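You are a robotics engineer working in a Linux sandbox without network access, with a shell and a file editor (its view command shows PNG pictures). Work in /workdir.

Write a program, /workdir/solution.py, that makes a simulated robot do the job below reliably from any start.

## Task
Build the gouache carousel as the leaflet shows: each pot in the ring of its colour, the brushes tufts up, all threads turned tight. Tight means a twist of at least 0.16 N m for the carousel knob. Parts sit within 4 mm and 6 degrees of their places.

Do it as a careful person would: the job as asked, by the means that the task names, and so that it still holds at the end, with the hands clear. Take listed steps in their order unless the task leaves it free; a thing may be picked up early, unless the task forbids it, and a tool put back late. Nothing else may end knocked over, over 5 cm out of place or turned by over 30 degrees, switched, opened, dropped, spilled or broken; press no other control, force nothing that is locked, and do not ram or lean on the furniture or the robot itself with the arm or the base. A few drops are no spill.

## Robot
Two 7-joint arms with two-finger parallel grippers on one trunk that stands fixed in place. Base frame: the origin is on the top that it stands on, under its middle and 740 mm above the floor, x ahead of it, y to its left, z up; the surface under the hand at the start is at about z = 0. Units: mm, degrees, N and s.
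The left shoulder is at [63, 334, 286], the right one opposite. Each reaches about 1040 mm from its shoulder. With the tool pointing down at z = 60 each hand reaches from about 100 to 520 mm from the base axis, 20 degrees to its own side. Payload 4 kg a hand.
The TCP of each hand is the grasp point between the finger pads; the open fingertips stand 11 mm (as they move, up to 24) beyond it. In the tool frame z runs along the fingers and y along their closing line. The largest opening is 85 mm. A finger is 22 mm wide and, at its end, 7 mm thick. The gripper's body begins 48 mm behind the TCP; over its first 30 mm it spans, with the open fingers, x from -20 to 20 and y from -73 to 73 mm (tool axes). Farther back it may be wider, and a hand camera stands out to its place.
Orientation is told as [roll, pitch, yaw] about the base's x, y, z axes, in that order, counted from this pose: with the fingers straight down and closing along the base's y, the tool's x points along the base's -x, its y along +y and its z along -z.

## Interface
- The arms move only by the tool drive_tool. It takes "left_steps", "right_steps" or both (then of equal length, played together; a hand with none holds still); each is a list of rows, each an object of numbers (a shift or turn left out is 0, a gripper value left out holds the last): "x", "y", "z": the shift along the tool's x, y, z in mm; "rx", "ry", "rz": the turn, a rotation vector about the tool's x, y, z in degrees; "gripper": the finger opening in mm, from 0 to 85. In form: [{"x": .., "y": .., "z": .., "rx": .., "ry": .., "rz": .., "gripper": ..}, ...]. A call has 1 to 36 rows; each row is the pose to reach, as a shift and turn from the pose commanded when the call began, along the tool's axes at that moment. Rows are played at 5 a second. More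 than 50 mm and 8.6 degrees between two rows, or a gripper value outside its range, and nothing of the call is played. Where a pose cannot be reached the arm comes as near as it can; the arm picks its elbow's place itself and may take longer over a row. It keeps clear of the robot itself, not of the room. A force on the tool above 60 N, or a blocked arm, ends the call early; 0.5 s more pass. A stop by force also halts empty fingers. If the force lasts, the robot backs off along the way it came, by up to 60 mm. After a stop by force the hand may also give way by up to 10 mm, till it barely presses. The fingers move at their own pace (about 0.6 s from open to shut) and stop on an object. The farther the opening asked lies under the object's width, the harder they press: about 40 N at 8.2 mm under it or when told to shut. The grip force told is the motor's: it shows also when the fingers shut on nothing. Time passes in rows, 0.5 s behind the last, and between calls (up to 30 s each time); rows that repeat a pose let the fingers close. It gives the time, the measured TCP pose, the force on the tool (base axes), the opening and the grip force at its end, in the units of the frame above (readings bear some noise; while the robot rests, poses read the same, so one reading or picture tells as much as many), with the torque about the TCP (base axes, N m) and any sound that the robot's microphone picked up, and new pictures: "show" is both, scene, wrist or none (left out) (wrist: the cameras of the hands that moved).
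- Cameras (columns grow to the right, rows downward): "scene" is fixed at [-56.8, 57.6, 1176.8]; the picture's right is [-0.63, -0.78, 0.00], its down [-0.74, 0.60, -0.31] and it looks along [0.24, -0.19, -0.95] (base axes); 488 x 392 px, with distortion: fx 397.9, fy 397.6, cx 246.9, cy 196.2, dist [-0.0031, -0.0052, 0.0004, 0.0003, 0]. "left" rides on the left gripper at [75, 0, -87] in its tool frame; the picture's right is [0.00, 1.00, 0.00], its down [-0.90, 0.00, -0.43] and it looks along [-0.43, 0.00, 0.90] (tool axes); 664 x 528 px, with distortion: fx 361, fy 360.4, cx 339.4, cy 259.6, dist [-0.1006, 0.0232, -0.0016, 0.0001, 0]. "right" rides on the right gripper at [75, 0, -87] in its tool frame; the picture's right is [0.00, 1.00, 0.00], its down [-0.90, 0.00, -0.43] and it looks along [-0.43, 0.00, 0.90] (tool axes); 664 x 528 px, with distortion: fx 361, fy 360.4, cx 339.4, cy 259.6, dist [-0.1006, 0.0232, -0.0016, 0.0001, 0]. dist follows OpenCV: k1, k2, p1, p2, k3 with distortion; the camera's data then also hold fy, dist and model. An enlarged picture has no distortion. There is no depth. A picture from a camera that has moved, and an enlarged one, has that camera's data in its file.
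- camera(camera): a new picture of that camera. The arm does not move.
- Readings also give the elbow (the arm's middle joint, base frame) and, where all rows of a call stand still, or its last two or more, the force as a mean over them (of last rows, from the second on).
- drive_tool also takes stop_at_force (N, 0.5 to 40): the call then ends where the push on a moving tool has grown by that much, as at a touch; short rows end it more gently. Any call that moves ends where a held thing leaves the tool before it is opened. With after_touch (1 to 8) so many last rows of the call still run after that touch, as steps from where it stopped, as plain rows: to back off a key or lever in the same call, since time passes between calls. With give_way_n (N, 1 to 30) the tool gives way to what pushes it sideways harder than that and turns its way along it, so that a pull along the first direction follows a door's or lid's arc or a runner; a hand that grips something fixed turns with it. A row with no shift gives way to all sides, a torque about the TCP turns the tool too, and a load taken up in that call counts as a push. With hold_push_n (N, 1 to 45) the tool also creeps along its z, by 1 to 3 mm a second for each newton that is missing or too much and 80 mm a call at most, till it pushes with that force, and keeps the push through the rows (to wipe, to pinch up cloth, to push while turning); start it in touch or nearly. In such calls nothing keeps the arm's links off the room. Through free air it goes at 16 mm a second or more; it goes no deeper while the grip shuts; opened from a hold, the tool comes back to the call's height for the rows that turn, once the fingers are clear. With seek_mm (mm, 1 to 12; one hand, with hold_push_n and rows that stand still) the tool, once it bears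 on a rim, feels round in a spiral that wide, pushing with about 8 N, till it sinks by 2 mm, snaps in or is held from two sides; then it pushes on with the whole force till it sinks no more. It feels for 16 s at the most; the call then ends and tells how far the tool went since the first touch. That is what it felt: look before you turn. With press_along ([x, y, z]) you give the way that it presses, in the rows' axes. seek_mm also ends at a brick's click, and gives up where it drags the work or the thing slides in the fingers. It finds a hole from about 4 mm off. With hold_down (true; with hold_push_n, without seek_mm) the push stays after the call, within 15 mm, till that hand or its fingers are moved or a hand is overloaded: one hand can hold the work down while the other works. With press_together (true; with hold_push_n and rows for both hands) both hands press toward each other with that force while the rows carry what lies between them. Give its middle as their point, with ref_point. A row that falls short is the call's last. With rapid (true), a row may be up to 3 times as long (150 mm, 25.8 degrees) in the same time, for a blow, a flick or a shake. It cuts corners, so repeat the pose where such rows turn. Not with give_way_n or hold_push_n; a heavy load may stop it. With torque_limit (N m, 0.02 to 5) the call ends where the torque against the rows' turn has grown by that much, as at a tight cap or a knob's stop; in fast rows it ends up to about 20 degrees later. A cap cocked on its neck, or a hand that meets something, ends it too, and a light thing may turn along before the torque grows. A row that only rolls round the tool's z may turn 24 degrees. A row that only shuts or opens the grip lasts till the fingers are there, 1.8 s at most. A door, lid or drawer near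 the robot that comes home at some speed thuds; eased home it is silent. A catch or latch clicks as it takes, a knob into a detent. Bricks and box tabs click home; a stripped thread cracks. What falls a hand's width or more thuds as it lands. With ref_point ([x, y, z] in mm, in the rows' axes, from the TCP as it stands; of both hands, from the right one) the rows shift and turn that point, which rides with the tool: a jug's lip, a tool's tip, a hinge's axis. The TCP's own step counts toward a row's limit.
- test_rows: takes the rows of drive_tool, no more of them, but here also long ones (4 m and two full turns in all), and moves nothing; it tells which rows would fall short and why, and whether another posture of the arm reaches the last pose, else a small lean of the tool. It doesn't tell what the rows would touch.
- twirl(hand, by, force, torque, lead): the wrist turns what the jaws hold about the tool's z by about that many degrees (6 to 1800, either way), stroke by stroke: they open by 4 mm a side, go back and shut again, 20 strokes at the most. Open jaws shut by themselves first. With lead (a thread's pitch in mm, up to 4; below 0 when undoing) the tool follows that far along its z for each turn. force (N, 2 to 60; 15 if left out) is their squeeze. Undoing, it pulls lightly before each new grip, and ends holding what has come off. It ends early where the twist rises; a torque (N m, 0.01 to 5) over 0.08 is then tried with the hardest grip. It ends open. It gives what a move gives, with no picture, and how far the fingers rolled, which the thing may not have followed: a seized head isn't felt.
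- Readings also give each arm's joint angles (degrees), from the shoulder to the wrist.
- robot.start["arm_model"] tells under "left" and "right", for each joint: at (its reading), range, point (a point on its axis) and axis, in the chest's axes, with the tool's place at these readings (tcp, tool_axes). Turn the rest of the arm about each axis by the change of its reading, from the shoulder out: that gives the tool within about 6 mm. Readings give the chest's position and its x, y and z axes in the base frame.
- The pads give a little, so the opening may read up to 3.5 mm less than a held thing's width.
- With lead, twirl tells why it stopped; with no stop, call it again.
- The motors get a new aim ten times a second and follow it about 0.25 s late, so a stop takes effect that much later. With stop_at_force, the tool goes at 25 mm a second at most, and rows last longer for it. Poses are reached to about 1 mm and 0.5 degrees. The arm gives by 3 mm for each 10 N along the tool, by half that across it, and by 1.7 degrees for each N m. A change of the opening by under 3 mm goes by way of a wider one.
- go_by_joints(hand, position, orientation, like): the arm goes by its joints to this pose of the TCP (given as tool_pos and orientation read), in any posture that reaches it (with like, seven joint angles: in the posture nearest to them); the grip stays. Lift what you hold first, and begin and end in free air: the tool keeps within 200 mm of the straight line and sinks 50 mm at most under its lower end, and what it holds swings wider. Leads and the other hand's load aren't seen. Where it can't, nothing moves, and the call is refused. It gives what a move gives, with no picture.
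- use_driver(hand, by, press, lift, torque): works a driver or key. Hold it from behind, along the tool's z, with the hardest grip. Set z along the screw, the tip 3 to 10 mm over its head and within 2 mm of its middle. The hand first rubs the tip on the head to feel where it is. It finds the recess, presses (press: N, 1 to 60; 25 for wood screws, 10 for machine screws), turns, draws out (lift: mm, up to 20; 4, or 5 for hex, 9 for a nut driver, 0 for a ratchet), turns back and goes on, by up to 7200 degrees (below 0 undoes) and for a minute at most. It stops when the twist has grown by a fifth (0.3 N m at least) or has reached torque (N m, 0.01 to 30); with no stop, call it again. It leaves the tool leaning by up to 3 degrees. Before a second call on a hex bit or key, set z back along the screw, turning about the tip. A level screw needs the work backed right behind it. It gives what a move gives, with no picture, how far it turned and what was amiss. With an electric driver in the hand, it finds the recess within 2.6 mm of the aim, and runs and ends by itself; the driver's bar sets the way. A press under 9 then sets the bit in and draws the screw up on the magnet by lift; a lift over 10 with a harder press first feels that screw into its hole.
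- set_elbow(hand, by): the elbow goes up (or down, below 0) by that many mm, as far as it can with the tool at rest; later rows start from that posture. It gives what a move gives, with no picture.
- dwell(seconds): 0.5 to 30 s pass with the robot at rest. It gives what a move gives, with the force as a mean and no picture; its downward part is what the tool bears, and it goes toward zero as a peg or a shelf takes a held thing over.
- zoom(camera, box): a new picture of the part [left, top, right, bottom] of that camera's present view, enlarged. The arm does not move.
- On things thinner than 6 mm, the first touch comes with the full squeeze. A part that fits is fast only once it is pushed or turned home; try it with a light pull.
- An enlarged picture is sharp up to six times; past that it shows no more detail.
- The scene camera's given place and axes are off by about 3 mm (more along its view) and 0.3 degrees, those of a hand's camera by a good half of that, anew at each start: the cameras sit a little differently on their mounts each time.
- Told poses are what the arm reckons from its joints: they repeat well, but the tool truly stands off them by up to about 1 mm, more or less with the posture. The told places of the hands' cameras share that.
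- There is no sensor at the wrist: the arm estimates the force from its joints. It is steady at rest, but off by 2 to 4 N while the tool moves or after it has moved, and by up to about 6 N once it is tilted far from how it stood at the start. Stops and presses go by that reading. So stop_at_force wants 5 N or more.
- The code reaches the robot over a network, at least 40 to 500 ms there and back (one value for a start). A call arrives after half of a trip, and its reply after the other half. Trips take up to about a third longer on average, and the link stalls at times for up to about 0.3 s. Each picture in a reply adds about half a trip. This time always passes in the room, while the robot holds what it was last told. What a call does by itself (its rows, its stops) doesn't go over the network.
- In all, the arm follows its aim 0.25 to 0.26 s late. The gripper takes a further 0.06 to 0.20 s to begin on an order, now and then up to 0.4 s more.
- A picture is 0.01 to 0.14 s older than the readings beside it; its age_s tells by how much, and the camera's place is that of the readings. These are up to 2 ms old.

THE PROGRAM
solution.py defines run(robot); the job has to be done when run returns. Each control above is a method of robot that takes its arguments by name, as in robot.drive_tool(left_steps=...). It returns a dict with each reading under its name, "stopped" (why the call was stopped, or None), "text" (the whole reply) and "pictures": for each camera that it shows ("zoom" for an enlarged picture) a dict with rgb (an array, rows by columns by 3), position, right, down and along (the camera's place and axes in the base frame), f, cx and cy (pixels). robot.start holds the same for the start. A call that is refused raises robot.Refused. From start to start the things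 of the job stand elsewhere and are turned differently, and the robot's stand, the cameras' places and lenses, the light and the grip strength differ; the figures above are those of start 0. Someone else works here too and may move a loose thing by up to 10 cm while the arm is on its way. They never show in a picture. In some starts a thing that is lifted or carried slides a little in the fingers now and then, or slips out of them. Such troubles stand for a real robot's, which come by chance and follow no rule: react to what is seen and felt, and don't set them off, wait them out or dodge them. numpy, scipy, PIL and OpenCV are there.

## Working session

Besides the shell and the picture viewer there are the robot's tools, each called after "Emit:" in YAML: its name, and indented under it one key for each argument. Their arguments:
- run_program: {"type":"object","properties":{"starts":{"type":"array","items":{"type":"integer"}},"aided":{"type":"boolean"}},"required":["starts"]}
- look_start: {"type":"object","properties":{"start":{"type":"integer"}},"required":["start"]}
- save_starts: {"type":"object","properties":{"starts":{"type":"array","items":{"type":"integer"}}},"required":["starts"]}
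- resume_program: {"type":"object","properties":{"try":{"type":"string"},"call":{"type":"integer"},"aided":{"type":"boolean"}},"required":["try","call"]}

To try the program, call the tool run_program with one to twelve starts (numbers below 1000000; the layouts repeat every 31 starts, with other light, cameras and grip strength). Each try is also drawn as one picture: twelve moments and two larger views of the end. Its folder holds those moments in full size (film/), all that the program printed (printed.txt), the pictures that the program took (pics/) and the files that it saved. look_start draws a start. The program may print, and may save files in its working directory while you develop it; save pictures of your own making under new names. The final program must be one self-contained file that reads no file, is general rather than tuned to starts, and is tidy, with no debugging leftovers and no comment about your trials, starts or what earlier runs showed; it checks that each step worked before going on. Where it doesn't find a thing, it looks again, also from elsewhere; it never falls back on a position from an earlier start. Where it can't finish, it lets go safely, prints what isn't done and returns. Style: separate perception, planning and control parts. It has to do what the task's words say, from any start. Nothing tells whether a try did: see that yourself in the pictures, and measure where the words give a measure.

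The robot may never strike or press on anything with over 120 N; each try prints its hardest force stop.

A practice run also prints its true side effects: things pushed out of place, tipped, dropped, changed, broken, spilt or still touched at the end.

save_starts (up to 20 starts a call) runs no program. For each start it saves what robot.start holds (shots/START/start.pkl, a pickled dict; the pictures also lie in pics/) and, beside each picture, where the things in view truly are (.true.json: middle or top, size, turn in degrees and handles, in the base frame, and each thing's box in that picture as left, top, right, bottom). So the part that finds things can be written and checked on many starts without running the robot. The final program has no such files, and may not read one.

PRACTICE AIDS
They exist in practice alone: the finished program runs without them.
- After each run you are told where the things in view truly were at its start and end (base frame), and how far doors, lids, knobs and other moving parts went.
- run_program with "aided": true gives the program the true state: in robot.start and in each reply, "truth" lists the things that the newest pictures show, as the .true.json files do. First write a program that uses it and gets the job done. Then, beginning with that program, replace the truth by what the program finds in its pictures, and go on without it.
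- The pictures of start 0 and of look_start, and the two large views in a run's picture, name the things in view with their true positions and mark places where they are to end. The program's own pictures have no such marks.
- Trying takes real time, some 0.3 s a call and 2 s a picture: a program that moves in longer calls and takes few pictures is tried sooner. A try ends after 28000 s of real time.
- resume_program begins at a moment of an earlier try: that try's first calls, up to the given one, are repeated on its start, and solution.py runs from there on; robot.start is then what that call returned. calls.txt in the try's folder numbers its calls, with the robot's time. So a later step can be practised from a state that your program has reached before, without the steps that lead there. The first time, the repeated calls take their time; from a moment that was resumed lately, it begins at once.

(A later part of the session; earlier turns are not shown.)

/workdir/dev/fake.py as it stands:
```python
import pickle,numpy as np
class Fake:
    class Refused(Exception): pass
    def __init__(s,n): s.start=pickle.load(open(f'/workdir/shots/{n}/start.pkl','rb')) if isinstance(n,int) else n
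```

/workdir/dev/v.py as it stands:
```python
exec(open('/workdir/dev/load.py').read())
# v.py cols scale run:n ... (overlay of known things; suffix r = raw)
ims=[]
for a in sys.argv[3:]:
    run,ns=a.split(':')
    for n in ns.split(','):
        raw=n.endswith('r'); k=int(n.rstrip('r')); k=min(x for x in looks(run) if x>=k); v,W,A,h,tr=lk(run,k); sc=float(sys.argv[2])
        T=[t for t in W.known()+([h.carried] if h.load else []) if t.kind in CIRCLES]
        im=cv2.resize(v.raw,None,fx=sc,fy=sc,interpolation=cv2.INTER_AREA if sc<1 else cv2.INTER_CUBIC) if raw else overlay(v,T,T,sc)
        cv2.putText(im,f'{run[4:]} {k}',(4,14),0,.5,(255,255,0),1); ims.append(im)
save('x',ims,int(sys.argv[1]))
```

```bash
cd /workdir && cat src/3_planning.py | sed -n 1,400p
```

```text
# =============================================================================
# Planning
# =============================================================================


class Kinematics:
    """One arm's joints. Planned postures keep the elbow up, with the third joint at zero."""

    def __init__(self, start, side):
        model = start["arm_model"][side]
        chest = Pose(start["chest position"], np.array(start["chest axes"]).T)
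        self.limits = np.array(model["range"], float)
        self.points = chest.apply(model["point"])
        self.axes = unit(np.array(model["axis"]) @ chest.R.T)
        self.tool = chest @ Pose(model["tcp"], np.array(model["tool_axes"]).T)
        self.tool, self.points, self.axes = self.forward(-np.array(model["at"]))
        self.signs = np.sign(self.axes.sum(1))
        self.shoulder = np.append(self.points[0, :2], self.points[1, 2])
        self.upper, self.fore, self.wrist = np.diff([*self.points[[1, 3, 5], 2], self.tool.p[2]])

    def forward(self, joints):
        """The tool's pose and each joint's place and axis, for a stack of postures."""
        joints = np.asarray(joints, float)
        stack = joints.shape[:-1]
        frame = Pose(np.zeros(stack + (3,)), np.broadcast_to(np.eye(3), stack + (3, 3)))
        points, axes = [], []
        for i, (point, axis) in enumerate(zip(self.points, self.axes)):
            points.append(frame.apply(point))
            axes.append(frame.R @ axis)
            R = turn(axis, joints[..., i])
            frame = frame @ Pose(point - R @ point, R)
        return frame @ self.tool, np.stack(points, -2), np.stack(axes, -2)

    def inverse(self, pose):
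        """Postures for a stack of poses, and the degrees that each has to spare."""
        reach = pose.p - self.wrist * pose.axis - self.shoulder
        span = np.linalg.norm(reach, axis=-1)
        cosine = (span ** 2 - self.upper ** 2 - self.fore ** 2) / (2 * self.upper * self.fore)
        bend = np.arccos(np.clip(cosine, -1, 1))
        lean = np.degrees(np.arctan2(np.hypot(reach[..., 0], reach[..., 1]), reach[..., 2])
                          - np.arctan2(self.fore * np.sin(bend), self.upper + self.fore * np.cos(bend)))
        swivel, bend = azimuth(reach), np.degrees(bend)
        forearm = turn(UP, swivel) @ turn(Y, lean + bend)
        rest = np.swapaxes(forearm, -1, -2) @ pose.R @ self.tool.R.T
        pitch = np.degrees(np.arccos(np.clip(rest[..., 2, 2], -1, 1)))
        roll = np.degrees(np.arctan2(rest[..., 2, 1], -rest[..., 2, 0]))
        joints = self.signs * np.stack([swivel, lean, 0 * lean, bend, azimuth(rest[..., 2]), pitch, roll], -1)
        spare = np.minimum(joints - self.limits[:, 0], self.limits[:, 1] - joints)
        spare = np.minimum((spare - [40, 10, 0, 0, 20, 0, 5]).min(-1), np.minimum(pitch - 12, bend - 18))
        return joints, spare

    def link_balls(self, points):
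        """Balls along the upper arm and the forearm, from the joints' places."""
        shoulder, elbow, wrist = (points[..., i, None, :] for i in (1, 3, 5))
        upper = shoulder + np.linspace(0.4, 1, 6)[:, None] * (elbow - shoulder)
        fore = elbow + np.linspace(0.2, 1, 6)[:, None] * (wrist - elbow)
        return np.concatenate([upper, fore], -2), np.array([50] * 5 + [58] + [46] * 5 + [50], float)


def capsule_distance(points, capsules):
    """The distance of points to the nearest capsule (rows of two ends and a radius)."""
    if not len(capsules):
        return np.full(points.shape[:-1], np.inf)
    capsules = np.asarray(capsules, float)
    start, along = capsules[:, :3], capsules[:, 3:6] - capsules[:, :3]
    length2 = np.maximum((along ** 2).sum(1), 1e-6)
    ahead = points @ along.T - (start * along).sum(1)
    share = np.clip(ahead / length2, 0, 1)
    square = (points ** 2).sum(-1)[..., None] - 2 * points @ start.T + (start ** 2).sum(1)
    return (np.sqrt(np.maximum(square - 2 * share * ahead + share ** 2 * length2, 0)) - capsules[:, 6]).min(-1)


def cylinder_distance(points, cylinders):
    """The distance of points to the nearest standing cylinder (rows of x, y, radius, top)."""
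    if not len(cylinders):
        return np.full(points.shape[:-1], np.inf)
    cylinders = np.asarray(cylinders, float)
    out = np.hypot(points[..., :1] - cylinders[:, 0], points[..., 1:2] - cylinders[:, 1]) - cylinders[:, 2]
    over = points[..., 2:] - cylinders[:, 3]
    return (np.hypot(np.maximum(out, 0), np.maximum(over, 0)) + np.minimum(np.maximum(out, over), 0)).min(-1)


def capsule_balls(capsules):
    """Balls (x, y, z, radius) strung along capsules."""
    return np.array([(*at, c[6]) for c in np.asarray(capsules, float)
                     for at in np.linspace(c[:3], c[3:6], 2 + int(2 * np.linalg.norm(c[3:6] - c[:3]) / c[6]))])


class Room:
    """All that a hand can run into: table, walls, leaflet, parts and the robot itself."""

    MAST = [(0, 0, 0, 0, 0, 40, 52), (-115, 0, 98, 52, 0, 98, 34),
            (-5, 0, 105, -165, 0, 760, 27), (-120, -40, 830, -120, 40, 830, 90)]
    FURNITURE_GAP, ROBOT_GAP, ARM_GAP = 12.0, 6.0, 12.0

    def __init__(self, hands, world):
        self.hands, self.world = hands, world
        # Until the walls and the leaflet have been seen, they are taken to be close.
        self.far_wall = max(680.0, max(hand.pose.p[0] for hand in hands) + 120)
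        self.left_wall = max(470.0, max(hand.pose.p[1] for hand in hands) + 120)
        self.leaflet = None
        self.fixed = list(self.MAST)
        for x, y, z in (hand.arm.shoulder for hand in hands):
            self.fixed += [(x, y, 0, x, y, 140, 48), (x, y, 210, x, y, z, 58)]

    def arm_capsules(self, hand, joints=None):
        """The moving links of an arm, with its gripper."""
        tool, points, _ = hand.arm.forward(hand.joints if joints is None else joints)
        spread = hand.opening / 2 + 7
        parts = [([0, 0, -300], [0, 0, -120], 42), ([0, -45, -65], [0, 45, -65], 32),
                 ([-42, 0, -100], [80, 0, -100], 24), ([60, -28, -150], [60, 28, -150], 22)]
        parts += [([0, side * spread, -35], [0, side * spread, 12], 14) for side in (-1, 1)]
        if hand.load is not None:
            thing, hold = hand.load
            parts.append((hold.p, hold.apply(thing.height * UP), thing.radius))
        return [(*points[1], *points[3], 54), (*points[3], *points[5], 48)] + [
            (*tool.apply(a), *tool.apply(b), radius) for a, b, radius in parts]

    def leaflet_balls(self):
        if self.leaflet is None:
            return np.zeros((0, 4))
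        front, right, left = self.leaflet
        return np.array([(front + share * LEAFLET_DEPTH + 8, y, share * LEAFLET_HEIGHT - 4, 20)
                         for share in np.linspace(0.06, 0.96, 12) for y in np.linspace(right + 25, left - 25, 17)])

    def blockers(self, hand):
        """Balls for all that can hide the table from a hand's camera, apart from the parts."""
        own = hand_balls(hand.opening)
        own = own[(own[:, 2] > -100) & (own[:, 0] < 45)] + [0, 0, 0, 1.5]
        capsules = self.fixed + self.arm_capsules(hand.partner) + self.arm_capsules(hand)[:1]
        return np.vstack([placed(own, hand.pose), capsule_balls(capsules), self.leaflet_balls()])

    def leaflet_distance(self, points):
        if self.leaflet is None:
            return np.full(points.shape[:-1], np.inf)
        front, right, left = self.leaflet
        face = unit([-LEAFLET_HEIGHT, 0, LEAFLET_DEPTH])
        return np.maximum.reduce([(points - front * X) @ face, points[..., 2] - LEAFLET_HEIGHT,
                                  right - points[..., 1], points[..., 1] - left])

    def furniture_distance(self, points):
        return np.minimum.reduce([self.far_wall - points[..., 0], self.left_wall - points[..., 1],
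                                  self.leaflet_distance(points)])

    def ground(self, points):
        """The height of the table, or of the rack's plate, under the points."""
        rack = self.world.rack.pose
        if rack is None:
            return 0.0
        offsets = np.abs(((points - rack.p) @ rack.R)[..., :2] - [RACK_LENGTH / 2 - 6, 0])
        return (offsets < [RACK_LENGTH / 2 + 4, RACK_WIDTH / 2 + 4]).all(-1) * (RACK_PLATE + 0.5)

    def part_solids(self, skip=()):
        """The parts as standing cylinders and, where they lie, as capsules."""
        cylinders, capsules = [], []
        for thing in self.world.known():
            if thing in skip:
                continue
            for x, y, radius, low, high in SOLIDS[thing.kind]:
                foot, top = thing.pose.apply([[x, y, low], [x, y, high]])
                if abs(thing.pose.axis[2]) > 0.99:
                    cylinders.append((top[0], top[1], radius, max(top[2], foot[2])))
                else:
                    inset = min(0.5 * radius, (high - low) / 2) * thing.pose.axis
                    capsules.append((*(foot + inset), *(top - inset), 1.1 * radius))
        return np.reshape(cylinders, (-1, 4)), np.reshape(capsules, (-1, 7))

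    def part_distance(self, points, skip=()):
        cylinders, capsules = self.part_solids(skip)
        out = np.full(points.shape[:-1], 200.0)
        low = points[..., 2] < max(cylinders[:, 3].max(initial=0), capsules[:, [2, 5]].max(initial=0)) + 110
        out[low] = np.minimum(cylinder_distance(points[low], cylinders), capsule_distance(points[low], capsules))
        return out

    def body(self, hand, joints, opening, load):
        """Centres and radii of the balls of an arm and its load, for a stack of postures."""
        tool, points, _ = hand.arm.forward(joints)
        balls = hand_balls(opening)
        if load is not None:
            balls = np.vstack([placed(load[0].balls(), load[1]), balls])
        links, link_radii = hand.arm.link_balls(points)
        return np.concatenate([tool.apply(balls[:, :3]), links], -2), np.concatenate([balls[:, 3], link_radii])

    def clearance(self, hand, joints, opening, load=None, skip=(), alone=False, reaching=False):
        """The least gap round the arm for a stack of postures; load is (thing, pose in the hand).

        Alone, the other arm is taken to make way. Reaching, the fingers may come down to the table."""
        centres, radii = self.body(hand, joints, opening, load)
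        gaps = [self.furniture_distance(centres) - self.FURNITURE_GAP, self.part_distance(centres, skip),
                capsule_distance(centres, self.fixed) - self.ROBOT_GAP,
                centres[..., 2] + (np.where(radii < 5, 20, -3) if reaching else 0)]
        shoulder = hand.partner.arm.shoulder
        other = [(*shoulder, *(shoulder + 170 * UP), 60)] if alone else self.arm_capsules(hand.partner)
        gaps.append(capsule_distance(centres, other) - self.ARM_GAP)
        return (np.minimum.reduce(gaps) - radii).min(-1)

    def in_sight(self, hand, eyes, targets):
        """Whether neither the robot nor the leaflet stands between each eye and its target."""
        share = np.linspace(0.05, 0.95, 19)[:, None]
        points = eyes[..., None, :] + share * (targets - eyes)[..., None, :]
        gap = np.minimum(self.leaflet_distance(points), capsule_distance(points, self.fixed))
        return (gap - 24 * share[:, 0]).min(-1) > 0


class Paths:
    """Chooses postures, paths and viewpoints in a room."""

    TRAVEL_GAP = 12.0

    def __init__(self, room):
        self.room = room

    def rate(self, hand, stages, opening, reserve=3.0, **how):
        """For stacks of poses that the tool passes in turn: the last postures and the least gaps.

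        The gap is minus infinity where a joint would have less than the reserve (degrees) to spare."""
        joints, spare = (np.array(a) for a in zip(*(hand.arm.inverse(poses) for poses in stages)))
        steady = np.abs(np.diff(joints, axis=0)).max((0, 2), initial=0) < 45
        usable = np.flatnonzero((spare.min(0) > reserve) & steady)
        gap = np.full(joints.shape[1], -np.inf)
        gap[usable] = np.inf
        for stage in joints:
            usable = usable[gap[usable] > 0]
            for chunk in np.array_split(usable, len(usable) // 60 + 1) if len(usable) else ():
                gap[chunk] = np.minimum(gap[chunk], self.room.clearance(hand, stage[chunk], opening, **how))
        return joints[-1], gap

    def route(self, hand, goal, alone=False, attempts=1000):
        """Postures that lead the arm to the goal posture by free straight joint moves."""
        def gaps(postures):
            return self.room.clearance(hand, np.asarray(postures), hand.opening, hand.load, alone=alone)

        start = hand.joints
        start_gap, goal_gap = gaps([start, goal])
        if goal_gap < 0:
            raise NoWay("the goal is not free")

        def free(a, b):
            postures = np.linspace(a, b, 3 + int(np.abs(b - a).max() / 2.0))
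            need = np.full(len(postures), self.TRAVEL_GAP)
            for end, gap in ((start, start_gap), (goal, goal_gap)):
                need = np.minimum(need, gap - 1 + 0.5 * np.maximum(np.abs(postures - end).max(1) - 4, 0))
            return all((gaps(postures[part]) >= need[part]).all() for part in (np.s_[::5], np.s_[:]))

        def lifted(posture, rise):
            joints, spare = hand.arm.inverse(hand.arm.forward(posture)[0].raised(rise))
            return joints if spare > 1 and np.abs(joints - posture).max() < 70 else posture

        def routes():
            yield from self.detours(hand, goal)
            yield [goal]
            for rise in (25, 50, 90, 150, 230):
                first, last = lifted(start, rise), lifted(goal, rise)
                yield [lifted((start + goal) / 2, rise), goal]
                yield [first, goal]
                yield [last, goal]
                yield [first, last, goal]
            random = np.random.default_rng(0)
            for attempt in range(attempts):
                rise = random.choice([40, 90, 160])
                spread = np.array([25, 15, 0, 20, 25, 25, 50]) * min(0.4 + attempt / 300, 1.6)
                via = start + random.uniform(0.2, 0.8) * (goal - start) + random.normal(0, 1, 7) * spread
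                via, spare = hand.arm.inverse(hand.arm.forward(via)[0])
                if spare > 3 and gaps([via])[0] > self.TRAVEL_GAP:
                    yield [via, goal]
                    yield [lifted(start, rise), via, lifted(goal, rise), goal]

        for route in routes():
            legs = [(a, b) for a, b in zip([start] + route, route) if b is goal or np.abs(b - a).max() > 0.5]
            if all(free(a, b) for a, b in legs):
                return [posture for a, b in legs for posture in self.hops(hand, a, b)]
        raise NoWay("no free path")

    def detours(self, hand, goal):
        """Routes on which a load goes round the carousel rather than over it, and stays over the table."""
        world = self.room.world
        if hand.load is None or world.wheel.seat is None:
            return
        middle = Thing(hand.load[0].kind, pose=hand.load[1]).middle
        start, end = hand.arm.forward([hand.joints, goal])[0].apply(middle)
        centre, wide = world.wheel.pose.p, WHEEL_RADIUS + 40.0
        begins, ends = (azimuth(point - centre) for point in (start, end))
        first, last = (np.hypot(*(point - centre)[:2]) for point in (start, end))
        if min(first, last) < 20 or max(first, last) < WHEEL_RADIUS:
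            return
        shorter = (ends - begins + 180) % 360 - 180
        for sweep in (shorter, shorter - math.copysign(360, shorter)):
            lead, trail = (np.degrees(np.arccos(min(wide / far, 1))) if far > wide else 25.0 for far in (first, last))
            arc = abs(sweep) - lead - trail
            angles = begins + np.sign(sweep) * (lead + np.linspace(0, arc, 2 + int(arc / 60))) if arc > 0 else np.zeros(0)
            corners = np.vstack([start, centre + wide * heading(angles[:1] if arc < 12 else angles), end])[:, :2]
            places = np.vstack([np.linspace(a, b, 2 + int(np.linalg.norm(b - a) / 260))[1:] for a, b in zip(corners, corners[1:])])
            shares = np.cumsum(np.linalg.norm(np.diff(np.vstack([start[:2], places]), axis=0), axis=1))
            shares, places = shares[:-1] / shares[-1], places[:-1]
            axes = hand.arm.forward(hand.joints + shares[:, None] * (goal - hand.joints))[0].R
            for rise in (0, 25, 60):
                levels = start[2] + shares * (end[2] - start[2]) + rise
                vias, spare = hand.arm.inverse(Pose(np.column_stack([places, levels]) - axes @ middle, axes))
                if (spare > 1).all():
                    yield [*vias, goal]

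    def hops(self, hand, a, b):
        """Splits a joint move until the tool stays near the chord of each piece."""
        places = hand.arm.forward(np.linspace(a, b, 15))[0].p
        stray = capsule_distance(places, [(*places[0], *places[-1], 0)]).max()
        sink = min(places[0, 2], places[-1, 2]) - places[:, 2].min()
        if stray < 130 and sink < 30 and np.abs(b - a).max() < 170:
            return [b]
        return self.hops(hand, a, (a + b) / 2) + self.hops(hand, (a + b) / 2, b)

    def rests(self, hand, postures, margin):
        """Postures, nearest first, in which this arm keeps clear of the other one's given postures.

        The list is None if it is clear of them where it stands."""
        other = hand.partner
        swept = np.vstack([np.linspace(a, b, 2 + int(np.abs(b - a).max() / 8)) for a, b in zip(postures, postures[1:])])
        centres, radii = self.room.body(other, swept, other.opening, other.load)

        def clear(joints):
            return (capsule_distance(centres, self.room.arm_capsules(hand, joints)) - radii).min() > margin

        if clear(hand.joints):
            return None
        return list(itertools.islice(filter(clear, self.high_postures(hand)), 4))

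    def high_postures(self, hand):
        """Free postures with the hand well above the table, nearest first."""
        bearing, reach, level = (a.ravel() for a in np.meshgrid(np.arange(-75, 76, 15.0), [270, 380, 520], [330, 450, 560]))
        poses = Pose(hand.arm.shoulder * [1, 1, 0] + reach[:, None] * heading(bearing) + level[:, None] * UP,
                     tool_axes(bearing, 10.0))
        joints, gap = self.rate(hand, [poses], hand.opening, load=hand.load)
        joints = joints[gap > 25]
        return joints[np.argsort(np.abs(joints - hand.joints)[:, :6].sum(1))]

    def viewpoints(self, hand, target, distance, slants=(0, 12, 25, 36, 46), shun=(), alone=True):
        """Tool poses from which the hand's camera sees the target, as (cost, hand, pose), best first.

        The slant is that of the line of sight, which should not come from near the eyes to be shunned."""
        yaw, slant, far = (a.ravel() for a in np.meshgrid(
            np.arange(0, 360, 20.0), sorted({s * sign for s in slants for sign in (-1, 1)}), [1.0, 1.25, 0.85, 1.6]))
        aim = CAMERA_SLANT - 11.0
        axes = tool_axes(yaw, aim + slant)
        sight = axes @ turn(Y, -aim)[:, 2]
        eyes = target - (far * distance)[:, None] * sight
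        poses = Pose(eyes - axes @ CAMERA_MOUNT.p, axes)
        joints, gap = self.rate(hand, [poses], hand.opening, load=hand.load, alone=alone)
        cost = np.abs(slant) + 60 * np.abs(far - 1) + 0.3 * np.abs(joints - hand.joints).max(1)
        for eye in shun:
            cost += 3 * np.maximum(45 - angle_between(eye - target, -sight), 0)
        good = np.flatnonzero((gap > self.TRAVEL_GAP + 6) & self.room.in_sight(hand, eyes, target))
        return [(cost[i], hand, poses[i]) for i in good[np.argsort(cost[good])]]

    def calibration_poses(self, hand, centre):
        """Poses over the centre at two heights, with the hand turned one way and the other way round."""
        yaws = np.arange(0, 360, 15.0)
        high, low = (Pose(np.tile(centre + level * UP, (len(yaws), 1)), tool_axes(yaws)) for level in (290.0, 135.0))
        joints, gap = self.rate(hand, [high, low], hand.opening, alone=True)
        half = len(yaws) // 2
        roll = np.abs(joints[:, 6])
        cost = np.where(np.minimum(gap, np.roll(gap, half)) > self.TRAVEL_GAP,
                        np.maximum(roll, np.roll(roll, half)) + 0.2 * np.abs(joints[:, 6] - hand.joints[6]), np.inf)
        if not np.isfinite(cost.min()):
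            raise NoWay(f"the {hand.side} hand does not get over the base")
        first = cost.argmin()
        second = (first + half) % len(yaws)
        return [high[first], low[first], low[second], high[second]]


# A way to hold a part. The lean is the tool's tilt when the part is upright; the pads
# take it by its axis at the station, which lies off their middle and back from their tips.
Grip = namedtuple("Grip", "cost lean station off back")
# One pick and place: the tool's poses at both ends, the part's pose at the goal, the openings.
Transfer = namedtuple("Transfer", "cost hand thing pick opening place goal seat")


def backed(tools, by):
    """Tool poses moved up by so much, as nearly as that goes without a shift along the closing line."""
    closing = tools.R[..., 1]
    return tools.shifted(by * unit(UP - closing * closing[..., 2:]))


@contextlib.contextmanager
def supposing(poses):
    """Gives things other poses (None to take them away) for a while."""
    real = {thing: thing.pose for thing in poses}
    try:
        for thing, pose in poses.items():
            thing.pose = pose
        yield
    finally:
        for thing, pose in real.items():
            thing.pose = pose


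class Transfers:
    """Chooses the hand, the grip and the turn of the wrist that bring a part to a goal."""

    STATIONS = {"pot": [34.0, 20.0, 8.0], "cup": [32.0, 20.0, 8.0], "knob": [28.0, 21.0], "bearing": [9.0, 5.0],
                "wheel": [44.0], "brush": [88.0, 70.0, 108.0, 124.0, 50.0, 141.0, 30.0, 14.0]}
    BITES = [(0, 0, 12), (3, 0, 7.5), (8, 0, 5), (12, 5, 5), (12, -5, 5), (20, 8, 2.5), (20, -8, 2.5), (24, 0, 2.5)]
```

```bash
cd /workdir && cat src/3_planning.py | sed -n 400,670p
```

```text
    BITES = [(0, 0, 12), (3, 0, 7.5), (8, 0, 5), (12, 5, 5), (12, -5, 5), (20, 8, 2.5), (20, -8, 2.5), (24, 0, 2.5)]
    LOOK_RISE, NEAR_RISE = 105.0, 36.0

    def __init__(self, room, paths):
        self.room, self.paths, self.world = room, paths, room.world
        self.failed = []

    @staticmethod
    def width(thing):
        return 2 * (HUB_RADIUS if thing.kind == "wheel" else thing.radius)

    @staticmethod
    def hover_rise(thing, seat):
        """How high above its goal a part is held for the last look."""
        if seat is None:
            return 60.0
        return {"bearing": 100.0, "wheel": 85.0, "knob": 55.0, "brush": 62.0}.get(thing.kind, 70.0)

    def mouth(self, thing, seat):
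        """How high above its goal a part can first touch its seat."""
        if seat is None:
            return 6.0
        if seat in SEATS:
            return SEATS[seat][2] - WHEEL_FLOOR
        return SPINDLE_TOP - self.goal(thing, seat).p[2]

    def goal(self, thing, seat):
        """Where a part is let go; the bearing ring slides the last bit, since the spindle would meet the palm."""
        return self.world.seat_pose(seat).raised(6.0 if thing.kind == "bearing" else 0.0)

    def hold(self, thing, grip):
        """The part's pose in the hand."""
        axes = tool_axes(0.0, grip.lean).T
        at = np.array([grip.off, 0, finger_reach(self.width(thing)) - grip.back])
        return Pose(at - grip.station * axes[:, 2], axes)

    def grips(self, thing, goal, seat):
        """The grips in which the part keeps clear of the hand's body, cheapest first."""
        ideal = 15 * round((angle_between(thing.pose.axis, UP) + angle_between(goal.axis, UP)) / 30)
        leans = {sign * (ideal + more) for sign in (-1, 1) for more in range(-48, 49, 12) if abs(ideal + more) <= 180}
        if thing.kind == "wheel" or seat == "on the thread":
            ideal, leans = 0, [0]
        elif thing.kind == "brush" and seat is not None:
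            ideal, leans = 60, [-65, -55, -45, 52, 60, 70, 80, 90]
        stations = self.STATIONS[thing.kind][:1 if thing.standing or seat == "on the thread" else 3 if seat else None]
        body = hand_balls(self.width(thing))
        body, balls = body[body[:, 3] > 5], thing.balls()
        out = []
        for lean, (rank, station), (cost, off, back) in itertools.product(
                leans, enumerate(stations), [(0, 0, 18)] if thing.kind == "wheel" else self.BITES):
            grip = Grip(cost + 0.6 * abs(abs(lean) - ideal) + 6 * rank, lean, station, off, back)
            held = placed(balls, self.hold(thing, grip))
            if (np.linalg.norm(held[:, None, :3] - body[:, :3], axis=2) - held[:, 3:] - body[:, 3]).min() > 3:
                out.append(grip)
        return sorted(out)

    @staticmethod
    def frames(pose):
        """The frames of a round part at this pose, turned in steps about its axis."""
        level = np.cross(UP, pose.axis)
        closing = unit(level) if np.linalg.norm(level) > 0.2 else pose.R[:, 1]
        axes = np.column_stack([np.cross(closing, pose.axis), closing, pose.axis]) @ turn(UP, np.arange(0, 360, 10.0))
        return Pose(np.tile(pose.p, (len(axes), 1)), axes)

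    @staticmethod
    def working_poses(tools, seat):
        """The poses that the tool takes at a seat: it rolls with the knob, and draws back from a brush."""
        if seat == "on the thread":
            return [tools @ Pose(0 * UP, turn(UP, roll)) for roll in (160, 120, 80, 40, 0)]
        return [tools.shifted(-45 * tools.axis), tools] if seat in TUBES else [tools]

    def reaches(self, hand, thing, pose, hold, seat=None, picking=False):
        """The tool's poses for the part at this pose, with the cost and opening of each that is free."""
        tools = self.frames(pose) @ hold.inverse()
        width, hover = self.width(thing), self.hover_rise(thing, seat)
        costs, openings = np.full(len(tools.p), np.inf), np.zeros(len(tools.p))
        stages = [backed(tools, rise) for rise in ((0, self.NEAR_RISE, 70, self.LOOK_RISE) if picking else (0, hover / 2, hover))]
        stages[:1] = self.working_poses(tools, seat)
        slope = np.abs(tools.R[:, 2, 1])
        for margin, extra in ((13, 0), (8, 8), (5, 20)) if picking else ((16 if seat == "on the thread" else 7, 0),):
            corners = tools.apply([(x * FINGER_WIDTH / 2, y * ((width + margin) / 2 + 7), finger_reach(width))
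                                   for x in (-1, 1) for y in (-1, 1)])
            tried = np.flatnonzero(((corners[..., 2] - self.room.ground(corners)).min(1) > 1.0)
                                   & (tools.axis[:, 2] < 0.05) & (slope < (0.66 if picking else 0.1)))
            if not len(tried) or costs.min() < 25:
                continue
            joints, gap = self.paths.rate(hand, [stage[tried] for stage in stages], width + margin,
                                          skip=(thing,), alone=True, reaching=True)
            roll = 0.2 * np.abs(joints[:, 6] - 75) if seat == "on the thread" else 0.05 * np.abs(joints[:, 6])
            cost = (extra + 4 * np.maximum(7 - gap, 0) + 0.5 * np.maximum(18 - gap, 0) + 40 * slope[tried]
                    + roll + 0.03 * np.abs(joints - hand.joints).max(1))
            better = (gap > 1.2) & (cost < costs[tried])
            costs[tried[better]], openings[tried[better]] = cost[better], width + margin
        free = np.isfinite(costs)
        return tools[free], costs[free], openings[free]

    def picker(self, thing):
        """A function of hand and grip that gives the ways to pick the thing up as it lies now, and remembers them."""
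        pose = thing.pose
        return functools.lru_cache(maxsize=None)(
            lambda hand, grip: self.reaches(hand, thing, pose, self.hold(thing, grip), picking=True))

    def plan(self, thing, goal, seat, picker=None):
        """The cheapest single transfer to the goal pose, or None."""
        picker, options = picker or self.picker(thing), []
        for grip in self.grips(thing, goal, seat):
            if options and grip.cost + 8 > min(option.cost for option in options):
                break
            for hand in self.room.hands:
                picks, pick_costs, openings = picker(hand, grip)
                if not len(pick_costs):
                    continue
                places, place_costs, _ = self.reaches(hand, thing, goal, self.hold(thing, grip), seat)
                if not len(place_costs):
                    continue
                rolls = [hand.arm.inverse(tools)[0][:, 6] for tools in (picks, places)]
                costs = grip.cost + pick_costs[:, None] + place_costs + 0.04 * np.abs(rolls[0][:, None] - rolls[1])
                for old in self.failed:
                    if old.hand is hand and np.linalg.norm(old.pick.p - thing.middle) < 100:
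                        alike = Rotation.from_matrix(picks.R @ old.pick.R.T).magnitude() < 0.6
                        costs += (12 + 25 * alike)[:, None]
                if thing.kind == "wheel":
                    turned = azimuth(places.R[:, :, 1]) - azimuth(picks.R[:, :, 1])[:, None]
                    costs += 0.15 * angle_between(heading(azimuth(thing.pose.R[:, 0]) + turned), X)
                i, j = np.unravel_index(costs.argmin(), costs.shape)
                options.append(Transfer(costs[i, j], hand, thing, picks[i], openings[i], places[j], goal, seat))
        return min(options, key=lambda option: option.cost, default=None)

    def passable(self, transfer, attempts=60):
        """Whether paths are readily found for the empty hand to the part and for the part to its goal."""
        hand, thing = copy.copy(transfer.hand), transfer.thing
        above, hover = (hand.arm.inverse(pose)[0] for pose in (
            backed(transfer.pick, self.LOOK_RISE), transfer.place.raised(self.hover_rise(thing, transfer.seat))))
        try:
            hand.opening = transfer.opening
            self.paths.route(hand, above, True, attempts)
            hand.joints, hand.opening, hand.load = above, self.width(thing), (thing, self.expected_hold(thing, transfer.pick))
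            with supposing({thing: None}):
                self.paths.route(hand, hover, True, attempts)
        except NoWay:
            return False
        return True

    def choose(self, things):
        """The best transfer of one of the things to a free seat, or else one that prepares for it."""
        seats = self.world.free_seats(things[0])[:1 if things[0].kind == "brush" else None]
        in_the_way = self.under_wheel() if things[0].kind == "wheel" else []
        for thing in in_the_way:
            transfer = self.plan_aside(thing)
            if transfer is not None:
                return transfer
        if in_the_way or not seats:
            raise NoWay(f"the place for the {things[0].name} is not free")
        for attempts in (30, 30, 60, 60, 200, 200):
            options = [self.plan(thing, self.goal(thing, seat), seat) for thing in things for seat in seats]
            best = min((option for option in options if option is not None), key=lambda option: option.cost, default=None)
            if best is None:
                break
            if self.passable(best, attempts):
                return best
            self.failed.append(best)
        for prepare, thing in itertools.product((self.plan_aside, self.plan_room), things):
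            transfer = prepare(thing, seats[0])
            if transfer is not None:
                return transfer
        raise NoWay(f"there is no way to bring the {things[0].name} to its place")

    def follow(self, transfer, pick, before):
        """The pick pose after a new look at the thing, which was thought to be at the pose before."""
        hand, thing = transfer.hand, transfer.thing
        moved = Pose(thing.pose.p, swing(before.axis, thing.pose.axis)) @ Pose(-before.p) @ pick
        if np.linalg.norm(moved.p - pick.p) > 15 or angle_between(before.axis, thing.pose.axis) > 8:
            raise Trouble(f"the {thing.name} has moved")
        stages = [backed(moved, rise)[None] for rise in (self.NEAR_RISE, 0)]
        if self.paths.rate(hand, stages, transfer.opening, 0.0, skip=(thing,), alone=True, reaching=True)[1][0] < 0.01:
            raise Trouble(f"there is no room for the fingers round the {thing.name}")
        return moved

    @staticmethod
    def expected_hold(thing, tool):
        """The part's pose in the hand once the fingers have shut on it and drawn it to their middle."""
        hold = tool.inverse() @ thing.pose
        across = unit(np.cross(Y, hold.axis))
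        axes = np.column_stack([across, Y, np.cross(across, Y)])
        if thing.kind == "wheel":
            axes = swing(hold.axis, axes[:, 2]) @ hold.R
        along = hold.axis @ -hold.p
        return Pose((hold.p + along * hold.axis) * [1, 0, 1] - along * axes[:, 2], axes)

    def placement(self, hand, goal, seat, near):
        """The tool's pose, like the one given, that brings the held thing to the goal, and the opening to let go."""
        thing, hold = hand.load
        now = near @ hold
        tools, costs, releases = self.reaches(hand, thing, Pose(goal.p, swing(now.axis, goal.axis) @ now.R), hold, seat)
        if not len(costs):
            raise NoWay(f"there is no room to put the {thing.name} down")
        turns = np.degrees(Rotation.from_matrix(tools.R @ near.R.T).magnitude())
        best = (costs + np.minimum(turns, 10 + 0.2 * turns)).argmin()
        return tools[best], releases[best]

    def under_wheel(self):
        """The things that stand where the wheel is to go."""
        world = self.world
        return [thing for thing in world.known(but=world.wheel)
                if thing.seat is None and thing not in (world.base, world.rack)
                and (np.linalg.norm(placed(thing.balls(), thing.pose)[:, :2] - world.base.pose.p[:2], axis=1)
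                     - thing.balls()[:, 3]).min() < WHEEL_RADIUS + 6]

    def free_spots(self, thing, near):
        """Places on the table, out of everything's way and in easy reach, best first."""
        spots = Sheet((160, -650), (600, 700), 25.0).points.reshape(-1, 3).astype(float)
        size = thing.height / 2 + 10 if thing.kind == "brush" else thing.radius + 8
        gap = np.minimum.reduce([
            self.room.part_distance(spots + 3 * UP, (thing,)), self.room.furniture_distance(spots) - 50,
            capsule_distance(spots, self.room.fixed) - 40,
            np.linalg.norm(spots - self.world.base.pose.p, axis=1) - WHEEL_RADIUS - 10]) - size
        reach = np.min([np.abs(np.hypot(*(spots - hand.arm.shoulder)[:, :2].T) - 420) for hand in self.room.hands], 0)
        far = np.linalg.norm((spots - near)[:, :2], axis=1)
        cost = far + 8 * np.maximum(35 - gap, 0) + 3 * np.maximum(reach - 100, 0)
        chosen = []
        for i in np.argsort(cost):
            if gap[i] > 10 and far[i] > 70 and self.world.on_table(spots[i], size + 50) and all(
                    np.linalg.norm(spots[i] - other) > 90 for other in chosen):
                chosen.append(spots[i])
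        return chosen

    def resting_poses(self, thing, near):
        """Poses on free places of the table in which the part can be put down: upright ones, then lying ones."""
        spots = self.free_spots(thing, near)
        upright = [Pose(spot) for spot in spots[:12] if thing.kind != "brush"]
        lying = [Pose(spot + thing.radius * UP - thing.height / 2 * axis, swing(UP, axis))
                 for spot in spots[:6] for axis in heading(np.arange(0, 360, 60.0)) if thing.kind not in ("wheel", "bearing")]
        return upright + lying

    def plan_aside(self, thing, seat=None):
        """A transfer to a free place on the table, from which there is a way on to the seat if one is given."""
        picker = self.picker(thing)
        for rest in self.resting_poses(thing, thing.middle):
            transfer = self.plan(thing, rest, None, picker)
            if transfer is None or not self.passable(transfer):
                continue
            with supposing({thing: rest}):
                if seat is None or self.plan(thing, self.goal(thing, seat), seat) is not None or (
                        not thing.upright and thing.kind != "brush" and self.plan(thing, Pose(thing.middle * [1, 1, 0]), None)):
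                    return transfer
        return None

    def plan_room(self, thing, seat):
        """A transfer that takes away one of the neighbours that keep the fingers from the thing."""
        world = self.world
        spots = placed(thing.balls(), thing.pose)[:, :3]
        gaps = {other: np.linalg.norm(spots - other.middle, axis=1).min() for other in world.known(but=thing)
                if other.kind in ("pot", "cup", "brush") or other.kind in ("knob", "bearing") and other.seat is None}
        near = sorted((other for other in gaps if gaps[other] < 110), key=lambda other: gaps[other] + 20 * bool(other.seat))[:5]
        for count in (1, 2, 3, len(near)):
            for group in itertools.combinations(near, count):
                with supposing(dict.fromkeys(group)):
                    picker = self.picker(thing)
                    helps = any(len(picker(hand, grip)[1]) for grip in self.grips(thing, thing.pose, None)[:60]
                                for hand in self.room.hands)
                for other in group if helps else ():
                    transfer = self.plan_aside(other)
                    if transfer is not None:
                        return transfer
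        return None
```

```bash
cd /workdir && cat dev/load.py && OMP_NUM_THREADS=1 python3 dev/v.py 2 1 019_start14:126r,128r,130r,140
```

```text
import glob,pickle,sys,time
for f in sorted(glob.glob('/workdir/src/[0-9]_*.py')): exec(compile(open(f).read(),f,'exec'))
exec(open('/workdir/dev/fake.py').read())
np.set_printoptions(precision=2,suppress=True,linewidth=170)
SURVEYS=sorted(glob.glob('/workdir/runs/009_*/survey.pkl')+glob.glob('/workdir/runs/010_*/survey.pkl'),key=lambda f:int(f.split('start')[1].split('/')[0]))
def cap2balls(caps):
    out=[]
    for c in caps:
        a,b,r=np.array(c[:3]),np.array(c[3:6]),c[6]
        out+=[(*p,r) for p in np.linspace(a,b,2+int(2*np.linalg.norm(b-a)/r))]
    return np.array(out)
def survey(f):
    d=pickle.load(open(f,'rb')); r=Fake(d['start']); L,R=Hand(r,'left'),Hand(r,'right'); L.partner,R.partner=R,L; room=Room([L,R],World()); views=[]; truth={}
    for s in d['shots']:
        L.joints,R.joints=s['q']; h=L if s['side']=='left' else R; P=Pose(*s['pose'])
        h.pose=P
        v=View(s['pic'],P,CAMERA_MOUNT,room.blockers(h)); v.side=s['side']; views.append(v)
        for t in s['truth']:
            n=t['name'].replace('small ','').replace(' gouache pot','')
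            truth[(n,tuple(t['centre']))]=t
    return views,[(n,np.array(c),t) for (n,c),t in truth.items()],room
def save(name,ims,cols=None,scale=1):
    ims=[np.clip(i,0,255).astype(np.uint8) for i in ims]; ims=[np.dstack([i]*3) if i.ndim==2 else i for i in ims]
    if scale!=1: ims=[cv2.resize(i,None,fx=scale,fy=scale,interpolation=cv2.INTER_AREA if scale<1 else cv2.INTER_CUBIC) for i in ims]
    cols=cols or len(ims); H=max(i.shape[0] for i in ims);W=max(i.shape[1] for i in ims)
    S=np.zeros((H*((len(ims)+cols-1)//cols),W*cols,3),np.uint8)
    for k,i in enumerate(ims): S[k//cols*H:k//cols*H+i.shape[0],k%cols*W:k%cols*W+i.shape[1]]=i
    cv2.imwrite(f'/workdir/view/{name}.png',S[...,::-1])
def ld(n):
    p=pickle.load(open(f'/workdir/runs/{n}.pkl','rb')); c=Pose(p['position'],Rotation.from_matrix(np.column_stack([p['right'],p['down'],p['along']])).as_matrix())
    return View(p,c@CAMERA_MOUNT.inverse(),CAMERA_MOUNT,np.zeros((0,4)))
def mk(kind,p,R=None,name=None):
    return Thing(kind,name or kind,paint=name,pose=Pose(p,R))
def overlay(v,things,others=(),sc=2,crop=None,found=False):
    im=cv2.resize(v.rgb*(150/np.percentile(v.rgb,80)),None,fx=sc,fy=sc,interpolation=cv2.INTER_CUBIC).clip(0,255).astype(np.uint8); allp=[]
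    for t in things:
        P,r,o,c=match_edges(v,t,others,1.0); uv=(v.project(P)+.5)*sc-.5; allp.append(uv)
        for q,oo,cc in zip(uv,o,c): cv2.circle(im,tuple((q*16).round().astype(int)),int(16*0.9),(0,255,255) if abs(oo)<1 and cc>.4 else (255,0,255),-1,cv2.LINE_AA,4)
    a=np.vstack(allp)
    if crop and len(a):
        lo=np.maximum(a.min(0)-crop,0).astype(int); hi=(a.max(0)+crop).astype(int); im=im[lo[1]:hi[1],lo[0]:hi[0]]
    return im
def layout(n):
    d=pickle.load(open('/workdir/dev/layouts.pkl','rb'))[n]; r=Fake(n); L,R=Hand(r,'left'),Hand(r,'right'); L.partner,R.partner=R,L
    W=World(); room=Room([L,R],W); room.far_wall,room.left_wall,room.leaflet=d['far'],d['left'],d['leaf']; W.table=np.array([[d['far']-TABLE_DEPTH,d['left']-TABLE_LENGTH],[d['far'],d['left']]])
    for t,p in zip(W.things,d['poses']): t.pose=p and Pose(*p)
    for h in (L,R): h.joints=np.array([0,10,0,88,0,90,0.]); h.pose=h.arm.forward(h.joints)[0]
    P=Paths(room); return W,room,P,Transfers(room,P),L,R
def rdir(run): return sorted(glob.glob(f'/workdir/runs/{run}*'),key=len)[0]
def lk(run,n):
    """restores the state at a logged look: view, world, arms, hand, truth"""
    d=pickle.load(open(f'{rdir(run)}/look{n:04d}.pkl','rb')); P=lambda p: p and Pose(*p)
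    W=World(); A=Arms(Fake(d['arm']),W); W.table=d['table']; A.room.far_wall,A.room.left_wall,A.room.leaflet=d['room']
    for t,(p,s,l) in zip(W.things,d['things']): t.pose,t.seat,t.last_seen=P(p),s,l
    for h,(q,p,o,m,ld_) in zip(A.hands,d['hands']): h.joints,h.pose,h.opening,h.mount,h.load=q,P(p),o,P(m),ld_ and (W.things[ld_[0]],P(ld_[1]))
    pic={**d['pic'],'rgb':cv2.imdecode(d['pic']['rgb'],1)}
    v=View(pic,P(d['tool']),P(d['mount']),d['blockers'].astype(float)); v.raw=pic['rgb']
    return v,W,A,getattr(A,d['side']),d['truth']
def looks(run): return sorted(int(f[-8:-4]) for f in glob.glob(f'{rdir(run)}/look*.pkl'))
rv=lambda R: Rotation.from_matrix(R).as_rotvec(degrees=True)
```

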